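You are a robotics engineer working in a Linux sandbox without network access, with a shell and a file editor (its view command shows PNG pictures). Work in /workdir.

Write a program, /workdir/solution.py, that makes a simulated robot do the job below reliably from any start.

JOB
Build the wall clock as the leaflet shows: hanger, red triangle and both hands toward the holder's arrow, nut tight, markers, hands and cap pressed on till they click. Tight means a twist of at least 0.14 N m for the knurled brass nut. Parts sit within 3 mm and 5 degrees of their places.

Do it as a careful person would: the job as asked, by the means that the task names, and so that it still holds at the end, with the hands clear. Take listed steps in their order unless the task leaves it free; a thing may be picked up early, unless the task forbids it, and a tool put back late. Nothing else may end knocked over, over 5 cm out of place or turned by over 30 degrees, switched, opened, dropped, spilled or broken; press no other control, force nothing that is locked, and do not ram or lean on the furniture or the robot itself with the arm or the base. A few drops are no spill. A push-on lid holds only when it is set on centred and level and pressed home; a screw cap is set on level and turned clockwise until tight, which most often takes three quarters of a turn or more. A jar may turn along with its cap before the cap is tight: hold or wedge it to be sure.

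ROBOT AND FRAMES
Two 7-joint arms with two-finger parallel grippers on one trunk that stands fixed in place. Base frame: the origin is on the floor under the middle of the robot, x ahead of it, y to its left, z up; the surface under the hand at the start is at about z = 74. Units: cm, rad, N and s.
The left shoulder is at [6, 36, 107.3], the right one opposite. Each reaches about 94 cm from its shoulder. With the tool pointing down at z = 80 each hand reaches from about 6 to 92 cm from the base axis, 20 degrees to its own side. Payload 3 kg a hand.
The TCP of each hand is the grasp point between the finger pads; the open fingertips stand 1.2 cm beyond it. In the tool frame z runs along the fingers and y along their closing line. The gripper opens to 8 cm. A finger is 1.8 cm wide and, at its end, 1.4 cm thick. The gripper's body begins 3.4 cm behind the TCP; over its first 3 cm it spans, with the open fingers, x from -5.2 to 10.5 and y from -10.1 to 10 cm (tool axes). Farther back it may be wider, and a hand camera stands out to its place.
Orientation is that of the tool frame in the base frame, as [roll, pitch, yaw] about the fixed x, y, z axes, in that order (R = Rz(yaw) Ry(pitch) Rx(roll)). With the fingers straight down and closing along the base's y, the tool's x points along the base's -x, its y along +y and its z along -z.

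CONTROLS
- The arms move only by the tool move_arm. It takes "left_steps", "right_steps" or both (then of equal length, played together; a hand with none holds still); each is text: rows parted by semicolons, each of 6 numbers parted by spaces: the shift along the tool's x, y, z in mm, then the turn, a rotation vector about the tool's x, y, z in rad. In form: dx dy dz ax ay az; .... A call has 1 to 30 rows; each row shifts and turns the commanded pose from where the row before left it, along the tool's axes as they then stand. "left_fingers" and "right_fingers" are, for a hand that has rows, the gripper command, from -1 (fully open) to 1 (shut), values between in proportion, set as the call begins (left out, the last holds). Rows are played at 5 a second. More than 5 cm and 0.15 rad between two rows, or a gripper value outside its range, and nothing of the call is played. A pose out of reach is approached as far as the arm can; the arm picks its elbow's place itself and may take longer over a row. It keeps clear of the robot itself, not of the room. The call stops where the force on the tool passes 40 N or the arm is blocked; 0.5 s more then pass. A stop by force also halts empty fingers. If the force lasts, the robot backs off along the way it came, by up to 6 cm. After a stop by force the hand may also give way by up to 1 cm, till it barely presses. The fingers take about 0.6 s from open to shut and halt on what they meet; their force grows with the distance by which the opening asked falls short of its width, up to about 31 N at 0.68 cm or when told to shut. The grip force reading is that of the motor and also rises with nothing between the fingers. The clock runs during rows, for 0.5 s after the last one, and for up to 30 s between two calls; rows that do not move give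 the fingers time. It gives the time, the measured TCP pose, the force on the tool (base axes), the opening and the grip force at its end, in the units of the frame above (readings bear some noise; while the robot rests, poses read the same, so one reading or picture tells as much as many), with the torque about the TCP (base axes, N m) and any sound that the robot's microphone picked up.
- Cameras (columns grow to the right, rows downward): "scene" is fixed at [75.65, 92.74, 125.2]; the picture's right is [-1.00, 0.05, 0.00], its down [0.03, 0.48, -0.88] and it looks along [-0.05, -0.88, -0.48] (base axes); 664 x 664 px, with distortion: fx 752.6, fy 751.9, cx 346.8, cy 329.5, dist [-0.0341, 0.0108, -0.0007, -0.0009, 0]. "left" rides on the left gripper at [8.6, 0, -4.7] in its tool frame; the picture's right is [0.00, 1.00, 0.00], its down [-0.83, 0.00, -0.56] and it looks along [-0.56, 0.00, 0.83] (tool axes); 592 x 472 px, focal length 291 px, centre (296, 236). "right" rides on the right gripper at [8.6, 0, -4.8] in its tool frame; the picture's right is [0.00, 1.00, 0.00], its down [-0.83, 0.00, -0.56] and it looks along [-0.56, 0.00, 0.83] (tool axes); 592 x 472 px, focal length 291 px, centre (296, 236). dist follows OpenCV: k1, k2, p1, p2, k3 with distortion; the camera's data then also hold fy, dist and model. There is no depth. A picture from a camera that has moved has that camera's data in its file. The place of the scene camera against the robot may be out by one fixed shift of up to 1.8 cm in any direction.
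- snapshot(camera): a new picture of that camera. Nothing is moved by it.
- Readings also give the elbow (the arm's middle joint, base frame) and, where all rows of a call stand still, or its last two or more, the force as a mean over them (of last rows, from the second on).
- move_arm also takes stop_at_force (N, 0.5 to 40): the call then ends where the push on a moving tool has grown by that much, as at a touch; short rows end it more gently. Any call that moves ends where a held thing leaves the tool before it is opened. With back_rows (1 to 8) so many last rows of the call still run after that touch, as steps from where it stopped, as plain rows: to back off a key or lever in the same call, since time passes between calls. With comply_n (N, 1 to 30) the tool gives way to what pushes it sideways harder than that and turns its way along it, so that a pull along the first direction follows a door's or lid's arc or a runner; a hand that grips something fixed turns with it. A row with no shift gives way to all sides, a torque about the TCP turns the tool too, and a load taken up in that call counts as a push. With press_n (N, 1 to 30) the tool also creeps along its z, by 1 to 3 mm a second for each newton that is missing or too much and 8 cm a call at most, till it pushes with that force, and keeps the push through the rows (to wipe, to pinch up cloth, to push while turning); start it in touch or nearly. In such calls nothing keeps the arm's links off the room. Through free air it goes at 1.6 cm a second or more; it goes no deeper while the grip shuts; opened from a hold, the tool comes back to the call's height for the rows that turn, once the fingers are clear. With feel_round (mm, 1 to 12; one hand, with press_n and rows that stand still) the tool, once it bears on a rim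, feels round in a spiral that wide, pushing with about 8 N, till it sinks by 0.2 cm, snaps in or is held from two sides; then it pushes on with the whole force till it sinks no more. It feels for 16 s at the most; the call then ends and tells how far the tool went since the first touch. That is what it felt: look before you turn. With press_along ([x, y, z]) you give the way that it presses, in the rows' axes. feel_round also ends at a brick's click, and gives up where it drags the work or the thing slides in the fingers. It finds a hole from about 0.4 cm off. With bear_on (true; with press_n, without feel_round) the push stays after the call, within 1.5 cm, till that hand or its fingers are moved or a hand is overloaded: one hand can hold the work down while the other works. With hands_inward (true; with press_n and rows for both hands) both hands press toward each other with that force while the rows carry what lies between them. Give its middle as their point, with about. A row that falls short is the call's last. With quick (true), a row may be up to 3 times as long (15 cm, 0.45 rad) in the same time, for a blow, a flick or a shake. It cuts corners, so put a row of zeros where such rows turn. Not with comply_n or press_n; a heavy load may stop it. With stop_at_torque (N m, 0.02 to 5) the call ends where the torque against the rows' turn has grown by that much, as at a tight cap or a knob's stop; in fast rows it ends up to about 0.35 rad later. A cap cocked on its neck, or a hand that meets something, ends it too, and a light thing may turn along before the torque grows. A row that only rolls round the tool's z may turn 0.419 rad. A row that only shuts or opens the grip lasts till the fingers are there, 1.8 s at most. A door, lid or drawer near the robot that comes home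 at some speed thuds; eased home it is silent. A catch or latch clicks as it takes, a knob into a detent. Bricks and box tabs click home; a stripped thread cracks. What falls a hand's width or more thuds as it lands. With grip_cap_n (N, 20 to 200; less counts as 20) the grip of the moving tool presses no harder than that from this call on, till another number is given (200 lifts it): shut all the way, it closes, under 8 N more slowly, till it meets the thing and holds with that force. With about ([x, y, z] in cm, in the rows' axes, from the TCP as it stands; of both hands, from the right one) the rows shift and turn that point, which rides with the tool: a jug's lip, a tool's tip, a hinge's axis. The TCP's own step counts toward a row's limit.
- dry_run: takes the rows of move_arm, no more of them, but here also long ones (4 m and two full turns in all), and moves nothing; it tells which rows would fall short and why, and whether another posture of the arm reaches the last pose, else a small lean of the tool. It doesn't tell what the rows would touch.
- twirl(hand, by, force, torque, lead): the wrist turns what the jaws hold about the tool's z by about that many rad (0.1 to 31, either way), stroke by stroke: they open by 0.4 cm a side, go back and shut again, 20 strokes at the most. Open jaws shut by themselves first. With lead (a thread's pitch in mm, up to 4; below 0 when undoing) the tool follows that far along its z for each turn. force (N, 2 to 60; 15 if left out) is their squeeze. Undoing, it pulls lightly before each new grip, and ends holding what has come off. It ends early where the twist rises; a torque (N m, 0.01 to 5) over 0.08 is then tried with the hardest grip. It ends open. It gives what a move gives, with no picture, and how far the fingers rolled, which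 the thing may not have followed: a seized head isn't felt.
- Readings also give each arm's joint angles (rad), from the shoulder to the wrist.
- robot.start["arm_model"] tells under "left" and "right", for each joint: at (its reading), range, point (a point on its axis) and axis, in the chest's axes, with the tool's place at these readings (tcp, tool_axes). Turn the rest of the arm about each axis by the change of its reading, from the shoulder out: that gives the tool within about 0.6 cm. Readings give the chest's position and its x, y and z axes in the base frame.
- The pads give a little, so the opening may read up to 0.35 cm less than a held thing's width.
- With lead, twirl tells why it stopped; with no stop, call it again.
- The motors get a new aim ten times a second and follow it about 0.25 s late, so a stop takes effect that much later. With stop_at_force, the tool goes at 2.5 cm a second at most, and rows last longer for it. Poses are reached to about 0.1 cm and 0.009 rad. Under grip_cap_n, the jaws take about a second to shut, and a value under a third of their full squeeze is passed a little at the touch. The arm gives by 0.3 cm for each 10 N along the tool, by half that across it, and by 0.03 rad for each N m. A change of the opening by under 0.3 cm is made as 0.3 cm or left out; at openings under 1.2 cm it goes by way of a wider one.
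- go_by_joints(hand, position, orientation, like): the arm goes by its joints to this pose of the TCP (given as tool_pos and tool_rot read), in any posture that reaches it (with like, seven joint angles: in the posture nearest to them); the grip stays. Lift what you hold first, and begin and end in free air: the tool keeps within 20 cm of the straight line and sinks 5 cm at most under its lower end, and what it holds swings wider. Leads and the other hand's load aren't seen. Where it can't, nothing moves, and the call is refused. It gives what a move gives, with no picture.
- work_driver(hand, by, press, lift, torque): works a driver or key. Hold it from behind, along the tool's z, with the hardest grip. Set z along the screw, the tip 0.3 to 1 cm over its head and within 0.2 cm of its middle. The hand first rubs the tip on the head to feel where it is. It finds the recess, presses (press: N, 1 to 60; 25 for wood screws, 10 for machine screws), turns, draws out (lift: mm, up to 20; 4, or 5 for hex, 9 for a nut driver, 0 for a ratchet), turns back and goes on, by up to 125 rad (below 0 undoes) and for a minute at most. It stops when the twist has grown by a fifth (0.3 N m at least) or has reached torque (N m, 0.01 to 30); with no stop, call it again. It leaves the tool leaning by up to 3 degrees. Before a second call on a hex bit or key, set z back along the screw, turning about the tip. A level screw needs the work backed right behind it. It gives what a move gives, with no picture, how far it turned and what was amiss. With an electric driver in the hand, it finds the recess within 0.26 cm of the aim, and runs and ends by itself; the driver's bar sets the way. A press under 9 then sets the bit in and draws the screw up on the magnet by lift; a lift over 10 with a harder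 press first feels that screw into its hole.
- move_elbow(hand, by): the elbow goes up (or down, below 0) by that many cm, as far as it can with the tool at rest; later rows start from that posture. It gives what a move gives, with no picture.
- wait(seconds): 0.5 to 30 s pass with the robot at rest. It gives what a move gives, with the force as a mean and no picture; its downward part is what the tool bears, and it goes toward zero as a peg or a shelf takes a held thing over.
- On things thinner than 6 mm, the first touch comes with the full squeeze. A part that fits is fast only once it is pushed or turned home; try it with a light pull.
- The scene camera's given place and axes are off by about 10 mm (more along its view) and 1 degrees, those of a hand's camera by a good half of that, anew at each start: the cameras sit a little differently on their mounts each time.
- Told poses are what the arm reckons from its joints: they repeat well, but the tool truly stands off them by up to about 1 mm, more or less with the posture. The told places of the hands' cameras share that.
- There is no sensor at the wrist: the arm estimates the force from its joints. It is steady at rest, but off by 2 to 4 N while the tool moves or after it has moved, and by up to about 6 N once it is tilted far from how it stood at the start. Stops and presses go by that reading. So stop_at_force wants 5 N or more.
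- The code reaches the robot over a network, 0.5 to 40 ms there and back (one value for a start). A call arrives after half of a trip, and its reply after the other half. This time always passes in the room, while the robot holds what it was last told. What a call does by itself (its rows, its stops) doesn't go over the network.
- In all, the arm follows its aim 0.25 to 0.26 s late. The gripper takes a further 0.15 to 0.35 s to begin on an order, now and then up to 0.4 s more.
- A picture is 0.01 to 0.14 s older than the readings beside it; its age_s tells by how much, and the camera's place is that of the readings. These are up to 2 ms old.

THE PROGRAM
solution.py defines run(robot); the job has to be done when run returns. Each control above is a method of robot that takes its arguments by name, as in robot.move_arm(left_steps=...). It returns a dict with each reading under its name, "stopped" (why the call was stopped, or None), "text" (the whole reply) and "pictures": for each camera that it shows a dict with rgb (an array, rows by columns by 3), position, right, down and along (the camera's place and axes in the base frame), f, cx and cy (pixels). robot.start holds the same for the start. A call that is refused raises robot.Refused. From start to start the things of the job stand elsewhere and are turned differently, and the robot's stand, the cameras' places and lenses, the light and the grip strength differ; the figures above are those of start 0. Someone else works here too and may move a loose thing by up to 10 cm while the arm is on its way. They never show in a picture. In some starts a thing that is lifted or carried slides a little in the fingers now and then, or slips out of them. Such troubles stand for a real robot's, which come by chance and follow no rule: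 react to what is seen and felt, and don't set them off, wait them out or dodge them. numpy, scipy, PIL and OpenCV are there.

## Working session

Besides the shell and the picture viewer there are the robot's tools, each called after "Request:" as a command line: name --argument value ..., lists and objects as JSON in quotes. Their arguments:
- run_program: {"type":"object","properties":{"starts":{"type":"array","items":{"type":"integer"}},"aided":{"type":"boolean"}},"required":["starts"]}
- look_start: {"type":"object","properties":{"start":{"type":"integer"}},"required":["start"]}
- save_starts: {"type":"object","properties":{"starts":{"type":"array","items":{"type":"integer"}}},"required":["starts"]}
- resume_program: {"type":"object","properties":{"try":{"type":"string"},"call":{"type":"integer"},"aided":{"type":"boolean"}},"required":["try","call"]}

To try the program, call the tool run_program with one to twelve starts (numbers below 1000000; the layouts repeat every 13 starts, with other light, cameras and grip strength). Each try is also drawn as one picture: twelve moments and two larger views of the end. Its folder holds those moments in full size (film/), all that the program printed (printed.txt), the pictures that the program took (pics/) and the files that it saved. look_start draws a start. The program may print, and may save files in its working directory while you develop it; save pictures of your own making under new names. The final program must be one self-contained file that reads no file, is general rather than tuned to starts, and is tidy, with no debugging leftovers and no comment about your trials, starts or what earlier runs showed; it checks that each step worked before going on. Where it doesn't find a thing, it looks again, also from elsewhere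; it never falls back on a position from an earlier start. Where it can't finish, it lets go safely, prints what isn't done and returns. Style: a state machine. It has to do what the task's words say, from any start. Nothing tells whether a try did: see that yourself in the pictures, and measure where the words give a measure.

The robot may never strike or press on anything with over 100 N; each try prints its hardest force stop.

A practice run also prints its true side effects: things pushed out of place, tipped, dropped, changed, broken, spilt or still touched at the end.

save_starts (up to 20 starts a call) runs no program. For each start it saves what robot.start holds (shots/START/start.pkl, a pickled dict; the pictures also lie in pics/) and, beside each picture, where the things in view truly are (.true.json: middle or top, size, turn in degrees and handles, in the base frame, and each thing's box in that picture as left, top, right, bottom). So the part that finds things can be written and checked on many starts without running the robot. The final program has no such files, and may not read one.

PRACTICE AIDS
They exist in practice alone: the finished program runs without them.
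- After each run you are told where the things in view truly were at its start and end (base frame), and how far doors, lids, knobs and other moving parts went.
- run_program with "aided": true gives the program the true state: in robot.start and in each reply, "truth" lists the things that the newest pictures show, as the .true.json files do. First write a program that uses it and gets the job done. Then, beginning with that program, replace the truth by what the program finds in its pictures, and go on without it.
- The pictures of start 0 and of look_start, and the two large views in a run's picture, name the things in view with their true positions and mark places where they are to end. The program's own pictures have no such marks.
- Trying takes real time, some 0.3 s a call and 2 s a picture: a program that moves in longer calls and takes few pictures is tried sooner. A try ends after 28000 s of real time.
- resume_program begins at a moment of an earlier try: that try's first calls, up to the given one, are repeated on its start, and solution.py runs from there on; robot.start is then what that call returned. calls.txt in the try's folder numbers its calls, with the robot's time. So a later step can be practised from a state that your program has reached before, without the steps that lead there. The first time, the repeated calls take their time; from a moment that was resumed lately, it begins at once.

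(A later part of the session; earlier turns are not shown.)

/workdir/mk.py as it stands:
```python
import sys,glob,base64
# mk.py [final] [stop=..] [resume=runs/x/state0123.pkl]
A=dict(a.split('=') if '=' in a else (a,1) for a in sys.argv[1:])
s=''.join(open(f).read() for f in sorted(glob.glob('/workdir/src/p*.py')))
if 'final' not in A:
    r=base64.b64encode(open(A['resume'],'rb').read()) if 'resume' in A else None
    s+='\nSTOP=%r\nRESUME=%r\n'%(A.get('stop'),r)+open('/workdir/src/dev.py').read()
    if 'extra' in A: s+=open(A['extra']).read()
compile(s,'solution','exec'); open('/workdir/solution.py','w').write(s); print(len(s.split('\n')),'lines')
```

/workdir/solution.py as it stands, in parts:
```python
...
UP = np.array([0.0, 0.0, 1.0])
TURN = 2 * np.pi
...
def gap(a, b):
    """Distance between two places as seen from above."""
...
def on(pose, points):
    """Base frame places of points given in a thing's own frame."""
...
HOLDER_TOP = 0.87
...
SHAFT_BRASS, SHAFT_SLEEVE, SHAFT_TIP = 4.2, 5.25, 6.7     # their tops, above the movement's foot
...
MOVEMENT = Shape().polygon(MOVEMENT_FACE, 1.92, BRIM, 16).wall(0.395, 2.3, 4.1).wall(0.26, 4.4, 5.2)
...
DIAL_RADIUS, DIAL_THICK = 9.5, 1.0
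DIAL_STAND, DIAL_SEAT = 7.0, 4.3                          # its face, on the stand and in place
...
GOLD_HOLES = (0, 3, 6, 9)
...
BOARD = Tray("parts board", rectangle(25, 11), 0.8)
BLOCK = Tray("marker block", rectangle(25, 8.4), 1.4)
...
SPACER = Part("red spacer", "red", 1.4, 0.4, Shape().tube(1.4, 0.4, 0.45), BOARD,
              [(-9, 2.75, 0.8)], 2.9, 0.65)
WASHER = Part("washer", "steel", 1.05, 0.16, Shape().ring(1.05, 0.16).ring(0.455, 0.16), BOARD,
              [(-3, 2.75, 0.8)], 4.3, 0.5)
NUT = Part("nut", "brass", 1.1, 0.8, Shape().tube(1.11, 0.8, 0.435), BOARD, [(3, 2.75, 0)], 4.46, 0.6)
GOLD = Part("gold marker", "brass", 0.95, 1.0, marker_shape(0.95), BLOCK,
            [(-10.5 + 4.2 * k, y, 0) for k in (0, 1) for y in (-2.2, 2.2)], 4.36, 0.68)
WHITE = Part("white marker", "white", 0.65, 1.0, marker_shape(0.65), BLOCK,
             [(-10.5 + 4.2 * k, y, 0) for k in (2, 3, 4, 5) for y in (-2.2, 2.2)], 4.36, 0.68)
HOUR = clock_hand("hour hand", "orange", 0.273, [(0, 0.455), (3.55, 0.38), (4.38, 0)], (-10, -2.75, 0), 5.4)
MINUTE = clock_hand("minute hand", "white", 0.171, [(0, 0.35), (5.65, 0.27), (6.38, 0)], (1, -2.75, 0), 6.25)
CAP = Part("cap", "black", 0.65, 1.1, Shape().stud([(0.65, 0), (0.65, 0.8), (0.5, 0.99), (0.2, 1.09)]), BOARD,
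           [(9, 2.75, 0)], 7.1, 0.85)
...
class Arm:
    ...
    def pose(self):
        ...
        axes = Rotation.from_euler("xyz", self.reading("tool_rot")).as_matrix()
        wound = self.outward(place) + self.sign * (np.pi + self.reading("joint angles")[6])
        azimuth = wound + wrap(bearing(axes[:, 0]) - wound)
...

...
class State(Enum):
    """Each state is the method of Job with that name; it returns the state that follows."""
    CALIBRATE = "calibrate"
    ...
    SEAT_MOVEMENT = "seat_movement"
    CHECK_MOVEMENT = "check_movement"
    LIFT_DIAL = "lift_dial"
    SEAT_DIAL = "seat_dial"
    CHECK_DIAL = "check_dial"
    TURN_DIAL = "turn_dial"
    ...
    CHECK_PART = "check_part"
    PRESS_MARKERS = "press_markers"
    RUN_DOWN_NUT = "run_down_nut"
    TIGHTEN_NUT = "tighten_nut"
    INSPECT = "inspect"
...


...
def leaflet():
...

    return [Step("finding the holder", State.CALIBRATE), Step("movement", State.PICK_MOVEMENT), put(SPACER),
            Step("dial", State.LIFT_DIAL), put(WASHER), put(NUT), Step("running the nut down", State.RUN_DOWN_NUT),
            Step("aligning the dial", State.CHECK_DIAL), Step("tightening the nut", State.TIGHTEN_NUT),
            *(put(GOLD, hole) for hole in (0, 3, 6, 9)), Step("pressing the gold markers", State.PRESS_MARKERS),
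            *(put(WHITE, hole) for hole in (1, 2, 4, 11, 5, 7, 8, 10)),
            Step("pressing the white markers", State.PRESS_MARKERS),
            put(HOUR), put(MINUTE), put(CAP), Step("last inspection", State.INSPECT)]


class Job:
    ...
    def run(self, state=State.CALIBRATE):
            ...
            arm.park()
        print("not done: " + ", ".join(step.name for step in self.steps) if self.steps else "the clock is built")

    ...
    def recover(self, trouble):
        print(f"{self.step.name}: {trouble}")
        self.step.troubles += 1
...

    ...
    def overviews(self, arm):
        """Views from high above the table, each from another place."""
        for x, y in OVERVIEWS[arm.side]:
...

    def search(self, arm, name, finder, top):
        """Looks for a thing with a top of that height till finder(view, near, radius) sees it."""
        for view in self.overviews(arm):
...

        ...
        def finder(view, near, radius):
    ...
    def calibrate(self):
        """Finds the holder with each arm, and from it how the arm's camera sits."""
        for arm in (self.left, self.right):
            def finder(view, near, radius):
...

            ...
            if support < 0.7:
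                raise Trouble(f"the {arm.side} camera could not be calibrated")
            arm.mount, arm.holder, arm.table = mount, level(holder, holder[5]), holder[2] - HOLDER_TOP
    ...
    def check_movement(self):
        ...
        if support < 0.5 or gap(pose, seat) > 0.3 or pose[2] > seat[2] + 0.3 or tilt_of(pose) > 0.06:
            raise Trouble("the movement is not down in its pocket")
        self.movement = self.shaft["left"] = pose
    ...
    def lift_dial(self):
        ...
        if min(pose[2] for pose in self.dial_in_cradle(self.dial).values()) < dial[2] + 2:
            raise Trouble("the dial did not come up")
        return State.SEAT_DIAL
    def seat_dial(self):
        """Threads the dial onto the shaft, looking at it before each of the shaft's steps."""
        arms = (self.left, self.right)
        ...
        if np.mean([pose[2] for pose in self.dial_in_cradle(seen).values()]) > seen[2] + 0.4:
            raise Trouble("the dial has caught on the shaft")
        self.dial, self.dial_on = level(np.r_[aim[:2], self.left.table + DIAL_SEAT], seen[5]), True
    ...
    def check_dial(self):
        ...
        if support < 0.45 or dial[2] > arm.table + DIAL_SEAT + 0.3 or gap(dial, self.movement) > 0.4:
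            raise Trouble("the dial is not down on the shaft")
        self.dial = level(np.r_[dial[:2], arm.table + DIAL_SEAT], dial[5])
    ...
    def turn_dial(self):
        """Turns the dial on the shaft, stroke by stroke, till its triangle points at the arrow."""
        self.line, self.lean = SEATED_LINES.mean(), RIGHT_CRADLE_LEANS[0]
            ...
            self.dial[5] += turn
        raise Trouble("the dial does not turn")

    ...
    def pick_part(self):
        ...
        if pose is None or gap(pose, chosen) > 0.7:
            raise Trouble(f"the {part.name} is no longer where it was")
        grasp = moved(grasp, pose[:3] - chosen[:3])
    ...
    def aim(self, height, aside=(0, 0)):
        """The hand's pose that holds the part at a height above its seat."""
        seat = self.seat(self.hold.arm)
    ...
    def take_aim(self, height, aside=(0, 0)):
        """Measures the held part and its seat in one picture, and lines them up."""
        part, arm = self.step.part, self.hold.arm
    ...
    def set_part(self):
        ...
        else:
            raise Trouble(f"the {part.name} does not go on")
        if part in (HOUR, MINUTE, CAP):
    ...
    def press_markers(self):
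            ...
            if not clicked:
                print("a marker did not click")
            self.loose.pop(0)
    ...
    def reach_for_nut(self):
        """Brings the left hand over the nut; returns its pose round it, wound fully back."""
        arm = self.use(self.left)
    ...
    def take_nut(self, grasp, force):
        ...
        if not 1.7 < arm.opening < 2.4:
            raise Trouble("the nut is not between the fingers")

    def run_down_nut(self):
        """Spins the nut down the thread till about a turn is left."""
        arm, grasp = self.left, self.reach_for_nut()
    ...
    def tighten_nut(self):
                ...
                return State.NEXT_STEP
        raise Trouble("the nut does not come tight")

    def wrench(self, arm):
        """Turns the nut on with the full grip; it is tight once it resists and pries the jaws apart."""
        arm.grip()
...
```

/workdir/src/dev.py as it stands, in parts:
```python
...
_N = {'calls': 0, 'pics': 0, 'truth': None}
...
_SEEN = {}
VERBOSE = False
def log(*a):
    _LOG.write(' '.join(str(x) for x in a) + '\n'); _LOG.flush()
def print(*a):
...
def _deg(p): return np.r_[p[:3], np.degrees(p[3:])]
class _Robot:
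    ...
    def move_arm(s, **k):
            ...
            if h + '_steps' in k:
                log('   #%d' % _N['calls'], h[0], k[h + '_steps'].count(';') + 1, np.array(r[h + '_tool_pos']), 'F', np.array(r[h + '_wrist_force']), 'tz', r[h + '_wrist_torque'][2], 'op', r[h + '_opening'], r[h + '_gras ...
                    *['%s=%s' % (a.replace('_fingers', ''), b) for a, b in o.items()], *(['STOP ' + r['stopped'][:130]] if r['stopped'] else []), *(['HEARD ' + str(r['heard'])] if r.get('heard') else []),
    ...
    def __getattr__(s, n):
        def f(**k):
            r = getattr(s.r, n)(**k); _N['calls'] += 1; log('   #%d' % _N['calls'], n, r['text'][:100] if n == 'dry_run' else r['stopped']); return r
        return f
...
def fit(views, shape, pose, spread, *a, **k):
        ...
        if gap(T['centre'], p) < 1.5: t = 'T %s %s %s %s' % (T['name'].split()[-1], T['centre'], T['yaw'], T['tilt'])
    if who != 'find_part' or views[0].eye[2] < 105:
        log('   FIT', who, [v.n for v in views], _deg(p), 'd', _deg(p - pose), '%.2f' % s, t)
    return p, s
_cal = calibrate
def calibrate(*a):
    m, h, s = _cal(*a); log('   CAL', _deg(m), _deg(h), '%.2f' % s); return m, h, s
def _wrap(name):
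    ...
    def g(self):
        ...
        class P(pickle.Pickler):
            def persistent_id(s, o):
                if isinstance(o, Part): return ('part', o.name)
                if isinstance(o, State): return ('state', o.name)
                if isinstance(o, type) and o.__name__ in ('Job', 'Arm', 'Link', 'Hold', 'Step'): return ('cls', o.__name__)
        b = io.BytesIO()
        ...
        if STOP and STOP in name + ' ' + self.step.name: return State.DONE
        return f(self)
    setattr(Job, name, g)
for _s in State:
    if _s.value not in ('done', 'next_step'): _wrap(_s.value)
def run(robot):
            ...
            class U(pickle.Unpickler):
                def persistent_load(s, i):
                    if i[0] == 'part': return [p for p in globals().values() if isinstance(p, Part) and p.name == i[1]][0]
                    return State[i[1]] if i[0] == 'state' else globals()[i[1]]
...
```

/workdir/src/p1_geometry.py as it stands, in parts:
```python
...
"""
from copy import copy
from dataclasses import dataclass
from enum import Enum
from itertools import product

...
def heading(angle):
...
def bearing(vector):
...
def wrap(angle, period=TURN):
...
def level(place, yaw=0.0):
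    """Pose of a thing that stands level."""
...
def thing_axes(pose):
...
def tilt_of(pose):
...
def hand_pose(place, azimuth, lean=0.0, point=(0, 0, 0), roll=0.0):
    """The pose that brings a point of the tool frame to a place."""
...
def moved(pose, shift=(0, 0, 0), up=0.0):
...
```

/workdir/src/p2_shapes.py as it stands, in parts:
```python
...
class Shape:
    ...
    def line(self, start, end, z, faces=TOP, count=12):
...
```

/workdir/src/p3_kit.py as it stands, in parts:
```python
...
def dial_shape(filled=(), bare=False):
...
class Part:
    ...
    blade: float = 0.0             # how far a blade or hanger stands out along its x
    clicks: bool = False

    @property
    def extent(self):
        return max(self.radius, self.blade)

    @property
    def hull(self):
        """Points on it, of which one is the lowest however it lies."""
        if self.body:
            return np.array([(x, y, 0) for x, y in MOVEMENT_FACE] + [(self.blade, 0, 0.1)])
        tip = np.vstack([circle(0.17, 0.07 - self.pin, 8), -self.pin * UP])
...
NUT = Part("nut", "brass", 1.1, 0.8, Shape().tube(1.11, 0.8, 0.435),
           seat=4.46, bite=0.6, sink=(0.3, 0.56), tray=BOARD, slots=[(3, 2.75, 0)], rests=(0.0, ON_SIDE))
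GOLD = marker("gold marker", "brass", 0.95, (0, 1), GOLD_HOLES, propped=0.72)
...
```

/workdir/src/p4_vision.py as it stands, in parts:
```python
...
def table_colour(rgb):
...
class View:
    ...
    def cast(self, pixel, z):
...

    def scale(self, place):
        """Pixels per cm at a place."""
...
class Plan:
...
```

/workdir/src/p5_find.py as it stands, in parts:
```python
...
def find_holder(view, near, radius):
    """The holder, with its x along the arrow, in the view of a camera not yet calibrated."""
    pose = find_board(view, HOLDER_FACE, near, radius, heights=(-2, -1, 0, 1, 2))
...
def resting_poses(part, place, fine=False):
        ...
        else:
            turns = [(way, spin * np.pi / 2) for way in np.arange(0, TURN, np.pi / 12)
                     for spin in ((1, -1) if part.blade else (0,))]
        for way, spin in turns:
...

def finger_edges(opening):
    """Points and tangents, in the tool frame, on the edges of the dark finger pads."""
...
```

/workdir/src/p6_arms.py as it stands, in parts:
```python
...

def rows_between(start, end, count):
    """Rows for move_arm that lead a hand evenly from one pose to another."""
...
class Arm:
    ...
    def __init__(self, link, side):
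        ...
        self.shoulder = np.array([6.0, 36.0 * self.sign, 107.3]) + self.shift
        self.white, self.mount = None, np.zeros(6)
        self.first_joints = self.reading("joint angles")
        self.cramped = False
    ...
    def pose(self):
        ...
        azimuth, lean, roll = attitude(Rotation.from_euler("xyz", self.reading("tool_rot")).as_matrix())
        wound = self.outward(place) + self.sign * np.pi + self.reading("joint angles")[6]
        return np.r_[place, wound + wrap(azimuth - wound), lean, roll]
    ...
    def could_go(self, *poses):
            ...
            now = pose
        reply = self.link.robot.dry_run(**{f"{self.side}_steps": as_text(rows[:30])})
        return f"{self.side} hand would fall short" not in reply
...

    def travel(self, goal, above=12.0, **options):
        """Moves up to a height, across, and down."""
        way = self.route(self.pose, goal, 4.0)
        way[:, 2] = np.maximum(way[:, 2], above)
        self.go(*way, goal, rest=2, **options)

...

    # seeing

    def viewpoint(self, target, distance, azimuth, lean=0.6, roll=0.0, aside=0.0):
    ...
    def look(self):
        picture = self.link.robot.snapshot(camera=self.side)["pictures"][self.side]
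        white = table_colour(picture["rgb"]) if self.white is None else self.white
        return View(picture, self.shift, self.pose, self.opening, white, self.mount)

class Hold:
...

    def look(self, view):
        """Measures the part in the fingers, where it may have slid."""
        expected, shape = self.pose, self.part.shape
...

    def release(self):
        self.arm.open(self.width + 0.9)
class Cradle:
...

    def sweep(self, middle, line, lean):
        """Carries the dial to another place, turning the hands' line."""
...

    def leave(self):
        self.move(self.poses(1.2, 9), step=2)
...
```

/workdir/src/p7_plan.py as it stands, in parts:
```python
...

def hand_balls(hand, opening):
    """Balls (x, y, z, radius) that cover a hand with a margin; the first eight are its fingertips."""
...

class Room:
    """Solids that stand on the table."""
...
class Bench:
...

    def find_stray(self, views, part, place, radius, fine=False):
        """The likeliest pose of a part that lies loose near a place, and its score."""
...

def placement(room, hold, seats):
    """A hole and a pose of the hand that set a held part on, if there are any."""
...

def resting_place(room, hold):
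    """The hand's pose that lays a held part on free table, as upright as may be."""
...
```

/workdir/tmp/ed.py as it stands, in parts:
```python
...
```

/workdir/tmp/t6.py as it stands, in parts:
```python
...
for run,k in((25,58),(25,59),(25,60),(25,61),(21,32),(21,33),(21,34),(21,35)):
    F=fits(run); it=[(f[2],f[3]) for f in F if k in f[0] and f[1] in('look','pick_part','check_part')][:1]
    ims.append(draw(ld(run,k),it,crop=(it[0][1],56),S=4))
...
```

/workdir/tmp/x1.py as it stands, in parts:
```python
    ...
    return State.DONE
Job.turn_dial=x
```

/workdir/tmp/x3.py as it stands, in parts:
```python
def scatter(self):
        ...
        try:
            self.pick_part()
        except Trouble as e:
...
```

```bash
cd /workdir && cat > src/p8_job.py <<'E'
# -------------------------------------------------------------------------- the state machine

# Views of the holder for calibration: azimuth from the arm's own, distance, lean, roll, aside.
CALIBRATION_VIEWS = {
    "left": [(-0.3, 22, 0.35, 0.3, 0), (0, 24, 0.8, 0, -0.2), (0, 20, 0.4, 0, 0), (0, 28, 0.1, 0, 0),
             (0.8, 22, 0.3, 0, 0), (1.6, 22, 0.5, 0, 0), (1.6, 25, 0.1, -0.2, 0), (2.4, 24, 0, 0.2, 0),
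             (3.14, 22, -0.2, 0, 0), (3.14, 28, 0, 0, 0)],
    "right": [(0.3, 22, 0.45, -0.3, 0), (0, 24, 0.8, 0, -0.2), (0, 20, 0.4, 0, 0), (0, 28, 0.4, 0, 0),
              (-0.8, 22, 0.4, 0.2, 0), (-1.6, 25, 0.1, 0.3, 0), (-2.4, 26, -0.2, 0.2, 0),
              (-3.14, 25, -0.35, 0, 0), (-3.14, 28, -0.2, 0, 0)]}
OVERVIEWS = {"left": [(64, 34), (70, 46), (70, 22)], "right": [(66, -10), (68, -24), (62, 2)]}
RASTER = [np.array([x, y, 0.0]) for y in (4, -18, 26, -40, 48) for x in (62, 82)]
PECKS = [(0, 0), (0, 0), (0.06, 0), (-0.03, 0.05), (-0.03, -0.05), (-0.1, 0), (0.05, -0.09), (0.05, 0.09)]
NUT_STROKE, FREE_THREAD = 4.3, 28.0
PATIENCE = 9                              # troubles that one step may have


class State(Enum):
    """Each state is the method of Job with that name; it returns the state that follows."""
    CALIBRATE = "calibrate"
    FIND_PART = "find_part"
    PICK_PART = "pick_part"
    CARRY_PART = "carry_part"
    FIT_PART = "fit_part"
    CHECK_PART = "check_part"
    CHECK_MOVEMENT = "check_movement"
    LAY_DOWN = "lay_down"
    PRESS_MARKERS = "press_markers"
    LIFT_DIAL = "lift_dial"
    SEAT_DIAL = "seat_dial"
    PUT_BACK_DIAL = "put_back_dial"
    CHECK_DIAL = "check_dial"
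    TURN_DIAL = "turn_dial"
    RUN_DOWN_NUT = "run_down_nut"
    TIGHTEN_NUT = "tighten_nut"
    INSPECT = "inspect"
    RECOVER = "recover"
    NEXT_STEP = "next_step"
    DONE = "done"


@dataclass
class Step:
    """A step of the leaflet, the state that takes it up, and what is known while it lasts."""
    name: str
    state: State
    part: Part = None
    troubles: int = 0
    hints: tuple = ()                     # where its part was last seen, the latest first
    askew: np.ndarray = None              # the part's pose where it sits badly on its seat
    holes: list = None                    # that the part may go to
    hole: int = None                      # that it is going to
    azimuth: float = 0.0                  # of the hand that sets it on
    clicked: bool = False


def leaflet():
    def put(part):
        return [Step(part.name, State.FIND_PART, part) for _ in part.holes]

    return [Step("finding the holder", State.CALIBRATE), *put(MOVEMENT), *put(SPACER), Step("dial", State.LIFT_DIAL),
            *put(WASHER), *put(NUT), Step("running the nut down", State.RUN_DOWN_NUT),
            Step("aligning the dial", State.CHECK_DIAL), Step("tightening the nut", State.TIGHTEN_NUT),
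            *put(GOLD), Step("pressing the gold markers", State.PRESS_MARKERS),
            *put(WHITE), Step("pressing the white markers", State.PRESS_MARKERS),
            *put(HOUR), *put(MINUTE), *put(CAP), Step("last inspection", State.INSPECT)]


class Job:
    def __init__(self, robot):
        self.link = Link(robot)
        self.arms = self.left, self.right = Arm(self.link, "left"), Arm(self.link, "right")
        self.left.other, self.right.other = self.right, self.left
        self.bench = Bench()
        self.steps = leaflet()
        self.stale = True                 # the stock has to be looked at anew
        self.grasp = None                 # the latest that was planned
        self.hold = None                  # of the part in a hand
        self.cradle = self.first_cradle = None        # while the dial is carried, and as it was lifted
        self.unpressed = []               # holes whose markers have not clicked yet
        self.nut_turned = 0.0

    @property
    def step(self):
        return self.steps[0]

    def run(self, state=State.CALIBRATE):
        troubles = (Trouble, self.link.robot.Refused)
        while state is not State.DONE:
            try:
                state = getattr(self, state.value)()
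            except troubles as trouble:
                print(f"{self.step.name}: {trouble}")
                self.step.troubles += 1
                state = State.RECOVER if self.step.troubles <= PATIENCE + 3 else State.DONE
        for arm in self.arms:
            with suppress(*troubles):
                arm.withdraw()
                arm.park()
        print("not done: " + ", ".join(step.name for step in self.steps) if self.steps else "the clock is built")

    def next_step(self):
        self.steps.pop(0)
        return self.step.state if self.steps else State.DONE

    def again(self):
        return self.step.state if self.step.troubles <= PATIENCE else State.DONE

    def recover(self):
        """Gets the hands safe after trouble, and decides where to go on."""
        step, hold = self.step, self.hold
        self.stale = True
        if self.cradle is not None:
            return State.SEAT_DIAL if step.troubles % 3 and step.troubles <= PATIENCE else State.PUT_BACK_DIAL
        if hold is not None and hold.firm:
            hold.arm.rise(1.5)
            hold.arm.unbend()
            return State.CARRY_PART if step.troubles % 3 and step.troubles <= PATIENCE else State.LAY_DOWN
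        if hold is not None:
            step.hints, self.hold = (hold.pose, *step.hints[:1]), None
            if step.holes and step.troubles <= PATIENCE and gap(hold.pose, self.bench.seat(step.part, step.hole)) < 1.5:
                hold.arm.rise(4)
                return State.CHECK_MOVEMENT if step.part is MOVEMENT else State.CHECK_PART
        for arm in self.arms:
            arm.withdraw()
            arm.unbend()
        return self.again()

    # ------------------------------------------------------------------------------- looking

    def overviews(self, arm):
        """Views from high above the table, each from another place."""
        for x, y in OVERVIEWS[arm.side]:
            arm.alone().travel(arm.viewpoint((x, y, 0), 44, 0), opening=8)
            yield arm.look()

    def search(self, arm, finder, top):
        """Looks for a thing with a top of that height till finder(view, near, radius) sees it."""
        sightings = (finder(view, view.middle(top), 30) for view in self.overviews(arm))
        return next((pose for pose in sightings if pose is not None), None)

    def close_views(self, arm, place, distance):
        """Two views of a place, from above and at a slant."""
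        room, views = self.bench.room(), []
        for turn, lean in ((0, 0.6), (0.9 * arm.sign, 0.1)):
            pose = arm.viewpoint(place, distance, arm.outward(place) + turn, lean)
            arm.alone().travel(moved(pose, up=max(0, room.headroom(hand_balls(pose, 8), 2))), opening=8)
            views.append(arm.look())
        return views

    def calibrate(self):
        """Finds the holder with each arm, and from it how the arm's camera sits."""
        for arm in self.arms:
            holder = self.search(arm, find_holder, HOLDER_TOP)
            if holder is None:
                raise Trouble("the holder is not in sight")
            mount, holder[2], views = np.r_[0, 0, holder[2] - HOLDER_TOP, 0, 0, 0], HOLDER_TOP, []
            for k, (azimuth, distance, *slant) in enumerate(CALIBRATION_VIEWS[arm.side]):
                arm.go(arm.viewpoint(holder, distance, arm.outward(holder) + azimuth, *slant),
                       opening=(8, 5.5, 3, 1.5)[k % 4], rest=4)
                views.append(arm.look())
            mount, holder, support = calibrate(views, holder, mount + arm.mount)
            if support < 0.7:
                raise Trouble(f"the {arm.side} camera could not be calibrated")
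            if arm is self.left:
                self.bench.holder = level((*holder[:2], HOLDER_TOP), holder[5])
            arm.mount, arm.shift = mount, arm.shift + (self.bench.holder - holder)[:3]
        return State.NEXT_STEP

    def survey_dial(self):
        dial, bench = self.search(self.left, find_dial, DIAL_STAND), self.bench
        if dial is None:
            raise Trouble("the dial is not in sight on its stand")
        bench.stand = dial if bench.dial is None else moved(bench.stand, (dial - bench.dial)[:3])
        bench.dial = dial

    def survey_movement(self):
        self.survey_dial()
        self.bench.stock[MOVEMENT] = []
        pose = self.search(self.left, find_movement, 0)
        pose = None if pose is None else self.examine(self.left, MOVEMENT, pose)
        self.bench.stock[MOVEMENT] = [] if pose is None else [pose]

    def survey_trays(self, wanted):
        for view in self.overviews(self.right):
            if wanted in [tray for tray in (BOARD, BLOCK) if self.bench.take_stock(view, tray)]:
                return
        raise Trouble(f"the {wanted.name} is not in sight")

    def search_stray(self, part):
        """Looks for a part that is not in its place: first where it was last seen, then all over."""
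        trays = [pose for tray, pose in self.bench.trays.items() if tray is part.tray]
        for spot in (*self.step.hints, *trays, *RASTER):
            spot = np.r_[spot[:2], 0]
            arm = min(self.arms, key=lambda arm: gap(arm.shoulder, spot))
            arm.alone().travel(arm.viewpoint(spot - 3 * heading(arm.outward(spot)), 26, arm.outward(spot)), opening=8)
            view = arm.look()
            suspects = [self.bench.find_stray([view], part, spot + (x, y, 0), 3.3) for x, y in product((-9, -3, 3, 9), repeat=2)]
            for pose, score in sorted(suspects, key=lambda suspect: -suspect[1])[:3]:
                pose = self.examine(arm, part, pose) if score > 0.22 else None
                if pose is not None:
                    return pose
        self.step.troubles += 3
        raise Trouble(f"the {part.name} is nowhere in sight")

    def examine(self, arm, part, place):
        """The pose of a loose part near a place, if a close look shows one."""
        views = self.close_views(arm, place, 14 + 2 * part.extent)
        pose, score = self.bench.find_stray(views, part, place, 1.5, fine=True)
        if score < 0.25:
            return None
        pose, support = fit_part(views, part, pose)
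        if support < 0.45:
            return None
        return face_hanger(views, pose) if part is MOVEMENT else pose

    # ---------------------------------------------------------------- the parts that are pinched

    def seats(self):
        return {hole: self.bench.seat(self.step.part, hole) for hole in self.step.holes}

    def find_part(self):
        step, part, bench = self.step, self.step.part, self.bench
        pose, step.askew = step.askew, None
        step.holes = [hole for hole in part.holes if hole not in bench.filled]
        if pose is None and (self.stale or part not in bench.stock):
            if part is MOVEMENT:
                self.survey_movement()
            else:
                self.survey_trays(part.tray)
            self.stale = False
        if pose is None and len(bench.stock[part]) >= len(step.holes):
            pose, step.holes = bench.stock[part][0], step.holes[:1]
        elif pose is None:
            pose = self.search_stray(part)
        step.hole, step.clicked = step.holes[0], False
        step.hints = (pose, *step.hints[:1])
        arms = self.arms if part is MOVEMENT else self.arms[::-1]
        self.grasp = choose_grasp(bench.room(without=pose), arms, part, pose, self.seats())
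        return State.PICK_PART

    def pick_part(self):
        grasp, part, arm = self.grasp, self.step.part, self.grasp.hold.arm
        arm.alone().travel(moved(grasp.hand, grasp.way, up=3), opening=grasp.opening)
        views = [arm.look()]
        pose, score = scan(views, part, [grasp.pose], 1.0)
        if score < 0.2 or gap(pose, grasp.pose) > 0.7:
            raise Trouble(f"the {part.name} is no longer where it was")
        arm.go(moved(grasp.hand, grasp.way + (pose - grasp.pose)[:3]), step=1.5, rest=2)
        views.append(arm.look())
        pose, support = fit(views, part.shape, pose, (0.2, 0.2, 0.03, 0, 0, 0.1 * bool(part.blade)))
        if support < 0.35:
            raise Trouble(f"the {part.name} is no longer where it was")
        hand = moved(grasp.hand, (pose - grasp.pose)[:3])
        if grasp.grazing:
            arm.approach(moved(hand, up=0.3))
            arm.sink(0.7, 5)
        else:
            arm.approach(hand)
        arm.grip(*((SOFT_GRIP, grasp.hold.width - 0.25) if part is SPACER else ()))
        self.hold = Hold(arm, part, grasp.hold.width, arm.pose, pose)
        self.bench.stock[part] = [other for other in self.bench.stock[part] if other is not grasp.pose]
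        self.hold.check()
        arm.go(moved(arm.pose, grasp.way), step=1)
        self.hold.check()
        return State.CARRY_PART

    def aim(self, height, aside=(0, 0)):
        """The hand's pose that holds the part at a height above its seat."""
        seat = self.bench.seat(self.step.part, self.step.hole)
        return self.hold.hand_for(moved(seat, (*aside, height)), self.step.azimuth)

    def take_aim(self, height, aside=(0, 0)):
        """Measures the held part and its seat in one picture, and lines them up."""
        hold, lean = self.hold, self.hold.lean
        view = hold.arm.look()
        hold.look(view)
        self.bench.sight(view)
        if abs(hold.lean - lean) > 0.2:
            raise Trouble(f"the {hold.part.name} has turned in the fingers")
        hold.arm.go(self.aim(height, aside), step=0.8, rest=2)

    def above_seat(self):
        self.hold.check()
        return self.hold.pose[2] - self.bench.seat(self.step.part, self.step.hole)[2]

    def carry_part(self):
        step, hold, room = self.step, self.hold, self.bench.room()
        for hole, hand in islice(placements(room, hold, self.seats()), 6):
            if hold.arm.could_go(moved(hand, up=4), hand):
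                step.hole, step.azimuth = hole, hand[3]
                hold.arm.go(*low_route(room, hold, self.aim(step.part.entry + 2)), step=2.5, rest=2)
                for height in (0.5, 0.25):
                    self.take_aim(step.part.entry + height)
                return State.FIT_PART
        return State.LAY_DOWN

    def fit_part(self):
        """Lowers the part; where it catches, a pin is tried beside the spot and a bore feels round."""
        step, part, arm = self.step, self.step.part, self.hold.arm
        idle, self.link.sounds = arm.load, ""
        goal, enough = part.sink
        for k, aside in enumerate(PECKS if part.pin else PECKS[:4]):
            if k and part.pin:
                arm.rise(0.4)
                self.take_aim(self.above_seat() - 0.1, aside)
            elif k:
                arm.feel(0.25, 8)
            if self.above_seat() >= enough:
                arm.sink(self.above_seat() - goal)
            if self.above_seat() < max(enough, goal + 0.2):
                break
        else:
            raise Trouble(f"the {part.name} does not go on")
        if part.clicks:
            arm.press(idle, 26)
        step.clicked = self.link.clicked()
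        arm.ease(idle)
        self.hold.release()
        self.hold = None
        arm.rise(part.entry + 2.5)
        return State.CHECK_MOVEMENT if part is MOVEMENT else State.CHECK_PART

    def check_part(self):
        step, part, bench, arm = self.step, self.step.part, self.bench, self.grasp.hold.arm
        view = arm.look()
        bench.sight(view)
        pose = find_on_seat([view], part, bench.seat(part, step.hole))
        if pose is None:
            views = self.close_views(arm, bench.seat(part, step.hole), 17)
            bench.sight(views[0])
            pose = find_on_seat(views, part, bench.seat(part, step.hole), anyhow=True)
        seat = bench.seat(part, step.hole)
        if pose is None:
            step.hints = (seat, *step.hints[:1])
            raise Trouble(f"the {part.name} is not on its seat")
        if not step.clicked and (part.clicks or pose[2] - seat[2] > part.resting + 0.45 or tilt_of(pose) > 0.2):
            step.askew = pose
            raise Trouble(f"the {part.name} is not down on its seat")
        if bench.dial_on:
            bench.fitted.append((part, step.hole))
        if part.pin and not step.clicked:
            self.unpressed.append(step.hole)
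        return State.NEXT_STEP

    def check_movement(self):
        seat = self.bench.seat(MOVEMENT)
        views = self.close_views(self.grasp.hold.arm, seat, 21)
        pose, support = fit(views, IN_POCKET, seat, (0.3, 0.3, 0.3, 0.05, 0.05, 0.1), ROUGH)
        if support < 0.5 or gap(pose, seat) > 0.3 or pose[2] > seat[2] + 0.3 or tilt_of(pose) > 0.06:
            self.step.hints = (seat, *self.step.hints[:1])
            raise Trouble("the movement is not down in its pocket")
        self.bench.movement = level((*pose[:2], POCKET_FLOOR), pose[5])
        return State.NEXT_STEP

    def lay_down(self):
        """Lays the held part on the table, to take it anew."""
        hold, room = self.hold, self.bench.room()
        hand = resting_place(room, hold)
        hold.arm.go(*low_route(room, hold, moved(hand, up=1.5)), step=2.5, rest=2)
        hold.arm.sink(1.55)
        self.step.hints = (hold.pose, *self.step.hints[:1])
        hold.release()
        self.hold = None
        hold.arm.rise(4)
        self.step.troubles += 1
        return self.again()

    def press_markers(self):
        """Presses the markers home with a fingertip, each till it clicks."""
        arm, bench = self.left.alone(), self.bench
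        arm.travel(arm.viewpoint(bench.dial, 20, arm.outward(bench.dial), 0.35), opening=0, grip_cap_n=FULL_GRIP)
        if not bench.sight(arm.look()):
            raise Trouble("the dial is not on its seat")
        while self.unpressed:
            top = moved(bench.seat(GOLD, self.unpressed[0]), up=GOLD.height)
            arm.travel(hand_pose(top[:3] + (tip_depth(0) + 1) * UP, arm.outward(top)), above=9.3)
            idle, self.link.sounds = arm.load, ""
            arm.sink(1.1, 8)
            clicked = arm.press(idle, 28)
            arm.rise(1.5)
            if not clicked and self.step.troubles % 3 < 2:    # silent under three such pushes, it was home before
                raise Trouble("a marker did not click")
            self.step.troubles += not clicked
            self.unpressed.pop(0)
        return State.NEXT_STEP

    # ------------------------------------------------------------------------------ the dial

    def reach_under_rim(self, arm, cradle, slack):
        hand, bench = cradle.pose(arm, slack), self.bench
        arm.travel(moved(hand, up=5), above=9.5, opening=cradle.OPENINGS[arm.side])
        if gap(sight_dial(arm, bench.dial), bench.dial) > 1.2:
            raise Trouble("the dial is no longer where it was")
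        arm.approach(hand, 0.5)

    def lift_dial(self):
        left, right, bench = self.left, self.right, self.bench
        if bench.dial_on:
            return State.CHECK_DIAL
        self.survey_dial()
        left.go(left.viewpoint(moved(bench.dial, (-3, 0, 0)), 24, np.pi / 2))
        bench.dial = sight_dial(left, bench.dial)
        push, cradle = dial_grasp(self.arms, bench.dial, bench.dial_turn())
        self.reach_under_rim(right.alone(), cradle, 0.2 if push.any() else 1.5)
        if push.any():
            toward = push / np.linalg.norm(push)
            start = left.wound(hand_pose(bench.dial[:3] - 11.5 * toward, bearing(toward)))
            left.travel(moved(start, up=4), above=9.5, opening=4)
            left.approach(start, 0.5)
            left.go(moved(start, push + 1.33 * toward), step=0.25)
            left.go(moved(start, push), step=1)
            bench.dial = moved(bench.dial, push)
        self.reach_under_rim(left, cradle, 1.5)
        dial = cradle.look(bench.dial)
        cradle.middle, bench.dial = dial[:3], level(dial, dial[5])
        self.cradle, self.first_cradle = cradle, copy(cradle)
        cradle.move(cradle.poses(up=-0.3), step=0.4)
        return State.SEAT_DIAL

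    def shift_dial(self, shift, line, lean=Cradle.LEAN, **options):
        bench, cradle = self.bench, self.cradle
        bench.dial = level(bench.dial[:3] + shift, bench.dial[5] + line - cradle.line)
        cradle.sweep(cradle.middle + shift, line, lean, **options)

    def raise_dial(self):
        cradle = self.cradle
        self.shift_dial((DIAL_STAND + 3 - cradle.middle[2]) * UP, cradle.line, cradle.lean, step=0.5)

    def seat_dial(self):
        """Threads the dial onto the shaft, looking at it before each of the shaft's steps."""
        bench, cradle = self.bench, self.cradle
        self.raise_dial()
        if cradle.look(bench.dial)[2] < bench.dial[2] - 1:
            raise Trouble("the dial did not come up")
        self.shift_dial(np.r_[(bench.movement - bench.dial)[:2], 0], np.clip(cradle.line + bench.dial_turn(), *SEATED_LINES))
        for underside in (SHAFT_TIP + 0.8, SHAFT_TIP + 0.3, SHAFT_SLEEVE + 0.3, SHAFT_BRASS + 0.3, SHAFT_BRASS - 0.8):
            bench.dial = seen = cradle.look(bench.dial)
            cradle.seesaw += 0.6 * DIAL_RADIUS * thing_axes(seen)[:, 2] @ heading(cradle.line)
            self.shift_dial(bench.movement[:3] + underside * UP - on(seen, -DIAL_THICK * UP),
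                            np.clip(cradle.line + bench.dial_turn(), *SEATED_LINES), step=0.3, stop_at_force=14)
        if cradle.look(bench.dial)[2] > bench.dial[2] + 0.4:
            raise Trouble("the dial has caught on the shaft")
        bench.dial[2], bench.dial_on, self.cradle = DIAL_SEAT, True, None
        cradle.set_down(DIAL_SEAT)
        cradle.leave()
        return State.CHECK_DIAL

    def put_back_dial(self):
        cradle, first = self.cradle, self.first_cradle
        self.raise_dial()
        self.shift_dial(np.r_[(first.middle - cradle.middle)[:2], 0], first.line, first.lean)
        self.bench.dial[2], self.cradle = DIAL_STAND, None
        cradle.set_down(DIAL_STAND)
        cradle.leave()
        return self.again()

    def check_dial(self):
        arm, bench = self.left.alone(), self.bench
        arm.travel(arm.viewpoint(bench.dial, 20, arm.pose[3], 0.2))
        dial, support = fit([arm.look()], dial_shape(), bench.dial, (0.5, 0.5, 0.5, 0.05, 0.05, 0.2), (12,) + ROUGH)
        if support < 0.45 or dial[2] > DIAL_SEAT + 0.3 or gap(dial, bench.movement) > 0.4:
            raise Trouble("the dial is not down on the shaft")
        bench.dial = level((*dial[:2], DIAL_SEAT), dial[5])
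        return State.NEXT_STEP if abs(bench.dial_turn()) < 0.025 else State.TURN_DIAL

    def turn_dial(self):
        """Turns the dial on the shaft, stroke by stroke, till its triangle points at the arrow."""
        bench, cradle = self.bench, Cradle(self.arms, self.bench.dial, SEATED_LINES.mean())
        for arm in self.arms:
            self.reach_under_rim(arm, cradle, 1.3)
        for _ in range(22):
            bench.dial[5] = cradle.look(bench.dial)[5]
            turn = np.clip(bench.dial_turn(), -np.ptp(SEATED_LINES), np.ptp(SEATED_LINES))
            if abs(turn) < 0.014:
                cradle.leave()
                return State.CHECK_DIAL
            cradle.line = SEATED_LINES.mean() - turn / 2
            cradle.move(cradle.poses(1.2, 0.1), step=1)
            cradle.settle((0.1, 0), (0.1, 0.5))
            cradle.line += turn
            bench.dial[5] += turn
            cradle.settle((0.1, 0.5))
            cradle.set_down(DIAL_SEAT)
        raise Trouble("the dial does not turn")

    # -------------------------------------------------------------------------------- the nut

    def reach_for_nut(self):
        """Brings the left hand over the nut; returns its pose round it, wound fully back."""
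        arm, bench = self.left.alone(), self.bench
        azimuth = arm.outward(bench.dial) + 4.8
        arm.travel(hand_pose(bench.dial[:3] + 6.5 * UP, azimuth), opening=3.2)
        if not bench.sight(arm.look()):
            raise Trouble("the dial is not on its seat")
        return hand_pose(bench.dial[:3] + (0.4 + tip_depth(0)) * UP, azimuth)

    def take_nut(self, hand, force):
        arm = self.left
        arm.twist(arm.pose[3] - hand[3], 0.41)
        arm.approach(hand, 0.6)
        arm.grip(force)
        if not 1.7 < arm.opening < 2.4:
            raise Trouble("the nut is not between the fingers")

    def run_down_nut(self):
        """Spins the nut down the thread till about a turn is left."""
        arm, hand = self.left, self.reach_for_nut()
        while self.nut_turned < FREE_THREAD:
            self.take_nut(hand, SOFT_GRIP)
            arm.twist(NUT_STROKE, 0.3)
            arm.open(3.2)
            self.nut_turned += NUT_STROKE
        arm.rise(5)
        return State.NEXT_STEP

    def tighten_nut(self):
        arm, hand, tight = self.left, self.reach_for_nut(), False
        for _ in range(8):
            self.take_nut(hand, SOFT_GRIP)
            arm.twist(NUT_STROKE - 0.6, 0.2, stop_at_torque=0.2)
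            tight = self.wrench(arm)
            arm.open(3.2)
            if tight:
                break
        arm.rise(5)
        if not (tight and self.bench.sight(arm.look())):
            raise Trouble("the nut does not come tight")
        if abs(wrap(self.bench.dial[5] - self.bench.holder[5] + POCKET_PLAY)) > 0.047:
            self.take_nut(hand - [0, 0, 0, 2.5, 0, 0], FULL_GRIP)
            arm.twist(-2.5, 0.2)
            self.steps.insert(0, Step("aligning the dial", State.CHECK_DIAL))
            self.steps[1].troubles += 3
            raise Trouble("it has turned along with the nut")
        return State.NEXT_STEP

    def wrench(self, arm):
        """Turns the nut on with the full grip; it is tight once it resists and pries the jaws apart."""
        arm.grip()
        openings, twists = [arm.opening], []
        for _ in range(9):
            arm.twist(0.12, 0.12)
            openings.append(arm.opening)
            twists.append(arm.reading("wrist_torque")[2])
            if openings[-1] > min(openings) + 0.05 and max(twists) > 0.2:
                return True
        return False

    def inspect(self):
        """Looks over the finished clock."""
        bench = self.bench
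        views = self.close_views(self.arms[self.step.troubles % 2], bench.dial, 22)
        if not bench.sight(views[0]) or abs(wrap(bench.dial[5] - bench.holder[5])) > np.radians(5):
            raise Trouble("the dial does not point at the arrow")
        for part, hole in bench.fitted:
            if (part.pin or part in (MINUTE, CAP)) and find_on_seat(views, part, bench.seat(part, hole)) is None:
                raise Trouble(f"a {part.name} is not on its seat")
        return State.NEXT_STEP


def run(robot):
    Job(robot).run()
E
python - <<'E'
exec(open('/workdir/tmp/ed.py').read())
sub('p1','from copy import copy\n','from contextlib import suppress\nfrom copy import copy\n')
sub('p1','import product','import islice, product')
sub('p3','''    clicks: bool = False

''','''    clicks: bool = False
    resting: float = 0.0           # how high over its seat it stays when it is only set on

    @property
    def entry(self):
        """The height over its seat at which it meets what takes it."""
        if self.body:
            return POCKET_WALL - POCKET_FLOOR
        return self.pin or POCKET_FLOOR + SHAFT_TIP - self.seat

''')
sub('p3','slots=[(3, 2.75, 0)], rests=(0.0, ON_SIDE))','slots=[(3, 2.75, 0)], rests=(0.0, ON_SIDE), resting=0.4)')
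sub('p4','''    def scale(self, place):''','''    def middle(self, z):
        """The middle of what a view straight down shows beyond the fingers, at a height."""
        return self.cast(self.centre - [0, 50], z)

    def scale(self, place):''')
sub('p5','''def finger_edges(''','''def fit_part(views, part, pose):
    """Measures a part that may have shifted; its height and tilt change only if the edges ask for it."""
    best, support = fit(views, part.shape, pose, (0.08, 0.08, 0, 0, 0, 0.05 * bool(part.blade)), (3, 2, 1.5))
    margin = 0.12 if gap(best, pose) < 0.15 else 0.0
    for start in (pose, snap(views[0], part.shape, pose, 0.7)):
        other, share = fit(views, part.shape, start, (0.3, 0.3, 0.3, 0.15, 0.15, 0.15 * bool(part.blade)), ROUGH)
        if share > support + margin:
            best, support, margin = other, share, 0.0
    return best, support


def find_on_seat(views, part, seat, anyhow=False):
    """A part's pose on its seat; with anyhow also where it has stuck on its way there, or turned."""
    heights = np.arange(0, part.entry + 0.1, 0.15) if anyhow else part.resting + np.array([0, 0.15, 0.3])
    turns = np.arange(-31, 32) * 0.1 if anyhow and part.blade else [0]
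    pose, score = scan(views, part, [seat + [0, 0, height, 0, 0, turn] for height in heights for turn in turns], 0.1)
    pose, support = fit(views, part.shape, pose, (0.05, 0.05, 0.15, 0.05, 0.05, 0.1 * bool(part.blade)))
    return pose if score > 0.2 and support > 0.45 else None


def finger_edges(''')
sub('p5','for way in np.arange(0, TURN, np.pi / 12)\n','for way in np.arange(0, TURN, np.pi / (24 if fine else 12))\n')
# arms
sub('p6','self.sign * np.pi + self.reading("joint angles")[6]','self.sign * (np.pi + self.reading("joint angles")[6])')
sub('p6','''        self.white, self.mount = None, np.zeros(6)
''','''        self.other = None
        self.white, self.mount = None, np.zeros(6)
''')
sub('p6','''    def travel(self, goal, above=12.0, **options):
        """Moves up to a height, across, and down."""
        way = self.route(self.pose, goal, 4.0)
        way[:, 2] = np.maximum(way[:, 2], above)
''','''    def travel(self, goal, above=10.5, **options):
        """Moves up till the whole hand is above a height, across, and down."""
        way = self.route(self.pose, goal, 4.0)
        for pose in way:
            balls = hand_balls(pose, 0)
            pose[2] += max(0, above - (balls[:, 2] - balls[:, 3]).min())
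''')
sub('p6','''    # seeing
''','''    def alone(self):
        """Has the other arm make room."""
        self.other.park()
        return self

    # seeing
''')
sub('p6','''reply = self.link.robot.dry_run(''','''reply = self.alone().link.robot.dry_run(''')
sub('p6','''        white = table_colour(picture["rgb"]) if self.white is None else self.white
        return View(picture, self.shift, self.pose, self.opening, white, self.mount)''','''        if self.white is None:
            self.white = table_colour(picture["rgb"])
        return View(picture, self.shift, self.pose, self.opening, self.white, self.mount)''')
between('p6','''    def look(self, view):
        """Measures the part in''','    def release(self)','''    def check(self):
        if not self.firm:
            raise Trouble(f"the {self.part.name} is not in the fingers")

    def look(self, view):
        """Measures the part in the fingers, where it may have slid."""
        self.check()
        pose, support = fit_part([view], self.part, self.pose)
        if support < 0.35:
            raise Trouble(f"the {self.part.name} can't be made out in the fingers")
        self.update(view.hand, pose)

''')
between('p6','    def sweep(self, middle','    def leave(self)','''    def sweep(self, middle, line, lean, step=1.2, **options):
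        """Carries the dial to another place, turning the hands' line."""
        start, end, stations = np.r_[self.middle, self.line, self.lean], np.r_[middle, line, lean], []
        for state in np.linspace(start, end, int(np.linalg.norm((end - start) * [1, 1, 1, 10, 15])) + 2)[1:]:
            self.middle, self.line, self.lean = state[:3], state[3], state[4]
            stations.append(self.poses())
        self.move(*stations, step=step, **options)

    def set_down(self, height):
        self.middle, self.seesaw = np.r_[self.middle[:2], height], 0.0
        self.settle((0, 0.1), (1.2, 0.1))

''')
s=open('/workdir/src/p7_plan.py').read(); i=s.index('def hand_balls'); j=s.index('class Room'); hb=s[i:j]
sub('p7',hb,''); sub('p6','def rows_between',hb+'def rows_between')
between('p7','def placement(','def resting_place','''def placements(room, hold, seats):
    """The holes, and poses of the hand, that would set a held part on."""
    arm, part = hold.arm, hold.part
    if SEAT_LEANS[0] < hold.lean < SEAT_LEANS[1] and abs(hold.axes[1, 2]) < 0.3:
        for turn, (hole, seat) in product(sorted(SPINS, key=abs)[:1 if part.blade else None], seats.items()):
            hand = hold.hand_for(moved(seat, up=part.sink[1]), arm.outward(seat) + turn)
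            if arm.reaches(hand) and room.clearance(hand_balls(hand, hold.width + 0.9)) >= 0:
                yield hole, hand


def choose_grasp(room, arms, part, pose, seats):
    """A grasp that leads to a seat or, failing that, one with which the part can be laid down better."""
    choices = grasps(room, arms, part, pose)
    direct = ((grasp, hand) for grasp in choices for _, hand in islice(placements(room, grasp.hold, seats), 1))
    for grasp, hand in islice(direct, 12):
        if grasp.hold.arm.could_go(moved(grasp.hand, up=8), grasp.hand, moved(hand, up=4), hand):
            return grasp
    for grasp in choices[:24]:
        if grasp.hold.arm.could_go(moved(grasp.hand, up=8), grasp.hand):
            return grasp
    raise Trouble(f"the {part.name} can't be reached")


''')
sub('p7','''    def find_stray(self''','''    def take_stock(self, view, tray):
        """Notes where a tray and its parts are, and returns whether it is seen."""
        found = find_stock(view, tray, view.middle(tray.top), 30)
        if found is not None:
            self.trays[tray] = found[0]
            self.stock.update(found[1])
        return found is not None

    def find_stray(self''')
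sub('p5','def fit_part(','def measure('); sub('p6','fit_part([view]','measure([view]'); sub('p8','support = fit_part(views','support = measure(views')
# dev harness
sub('dev',"log('   #%d' % _N['calls'], n, r['text'][:100] if n == 'dry_run' else r['stopped'])","log('   #%d' % _N['calls'], n, r['text'][:170] if n == 'dry_run' else r['stopped'])")
sub('dev',"o.__name__ in ('Job', 'Arm', 'Link', 'Hold', 'Step')","o.__name__ in ('Job', 'Arm', 'Link', 'Hold', 'Step', 'Bench', 'Cradle', 'Grasp')")
sub('dev',"if isinstance(o, Part): return","if isinstance(o, (Part, Tray)): return")
sub('dev',"if isinstance(p, Part) and","if isinstance(p, (Part, Tray)) and")
sub('dev',"if who != 'find_part' or views[0].eye[2] < 105:","if who != 'measure':")
sub('dev',"_cal = calibrate\n",'''def _T(p):
    if not _N['truth']: return ''
    T = min(_N['truth'], key=lambda t: gap(t['centre'], p))
    return 'T %s %s %s %s' % (T['name'].split()[-1], T['centre'], T['yaw'], T['tilt']) if gap(T['centre'], p) < 2.5 else ''
_measure = measure
def measure(views, part, pose):
    p, s = _measure(views, part, pose); log('   MEAS', [v.n for v in views], _deg(p), 'd', _deg(p - pose), '%.2f' % s, _T(p)); return p, s
_scan = scan
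def scan(views, part, poses, radius):
    p, s = _scan(views, part, poses, radius); who = sys._getframe(1).f_code.co_name
    if who[0] != '<' and (radius < 3 or s > 0.15): log('   SCAN', who, [v.n for v in views], _deg(p), '%.2f' % s, _T(p))
    return p, s
_choose = choose_grasp
def choose_grasp(room, arms, part, pose, seats):
    import time; t = time.process_time()
    g = _choose(room, arms, part, pose, seats)
    log('   GRASP', g.hold.arm.side, _deg(g.hand), 'lean after %.2f' % g.hold.lean, 'w', g.hold.width, g.opening, g.way, 'cpu %.1f' % (time.process_time() - t)); return g
_cal = calibrate
''')
sub('dev',"return f(self)\n","return HOOK(self, name) or f(self)\n")
sub('dev',"VERBOSE = False\n","VERBOSE = False\ndef HOOK(job, name): return None\n")
sub('dev',"np.array(r[h + '_tool_pos'])","np.array(r[h + '_tool_pos']) - 74 * UP")
E
python mk.py && python - <<'E'
exec(open('/workdir/tmp/h.py').read())
class R:
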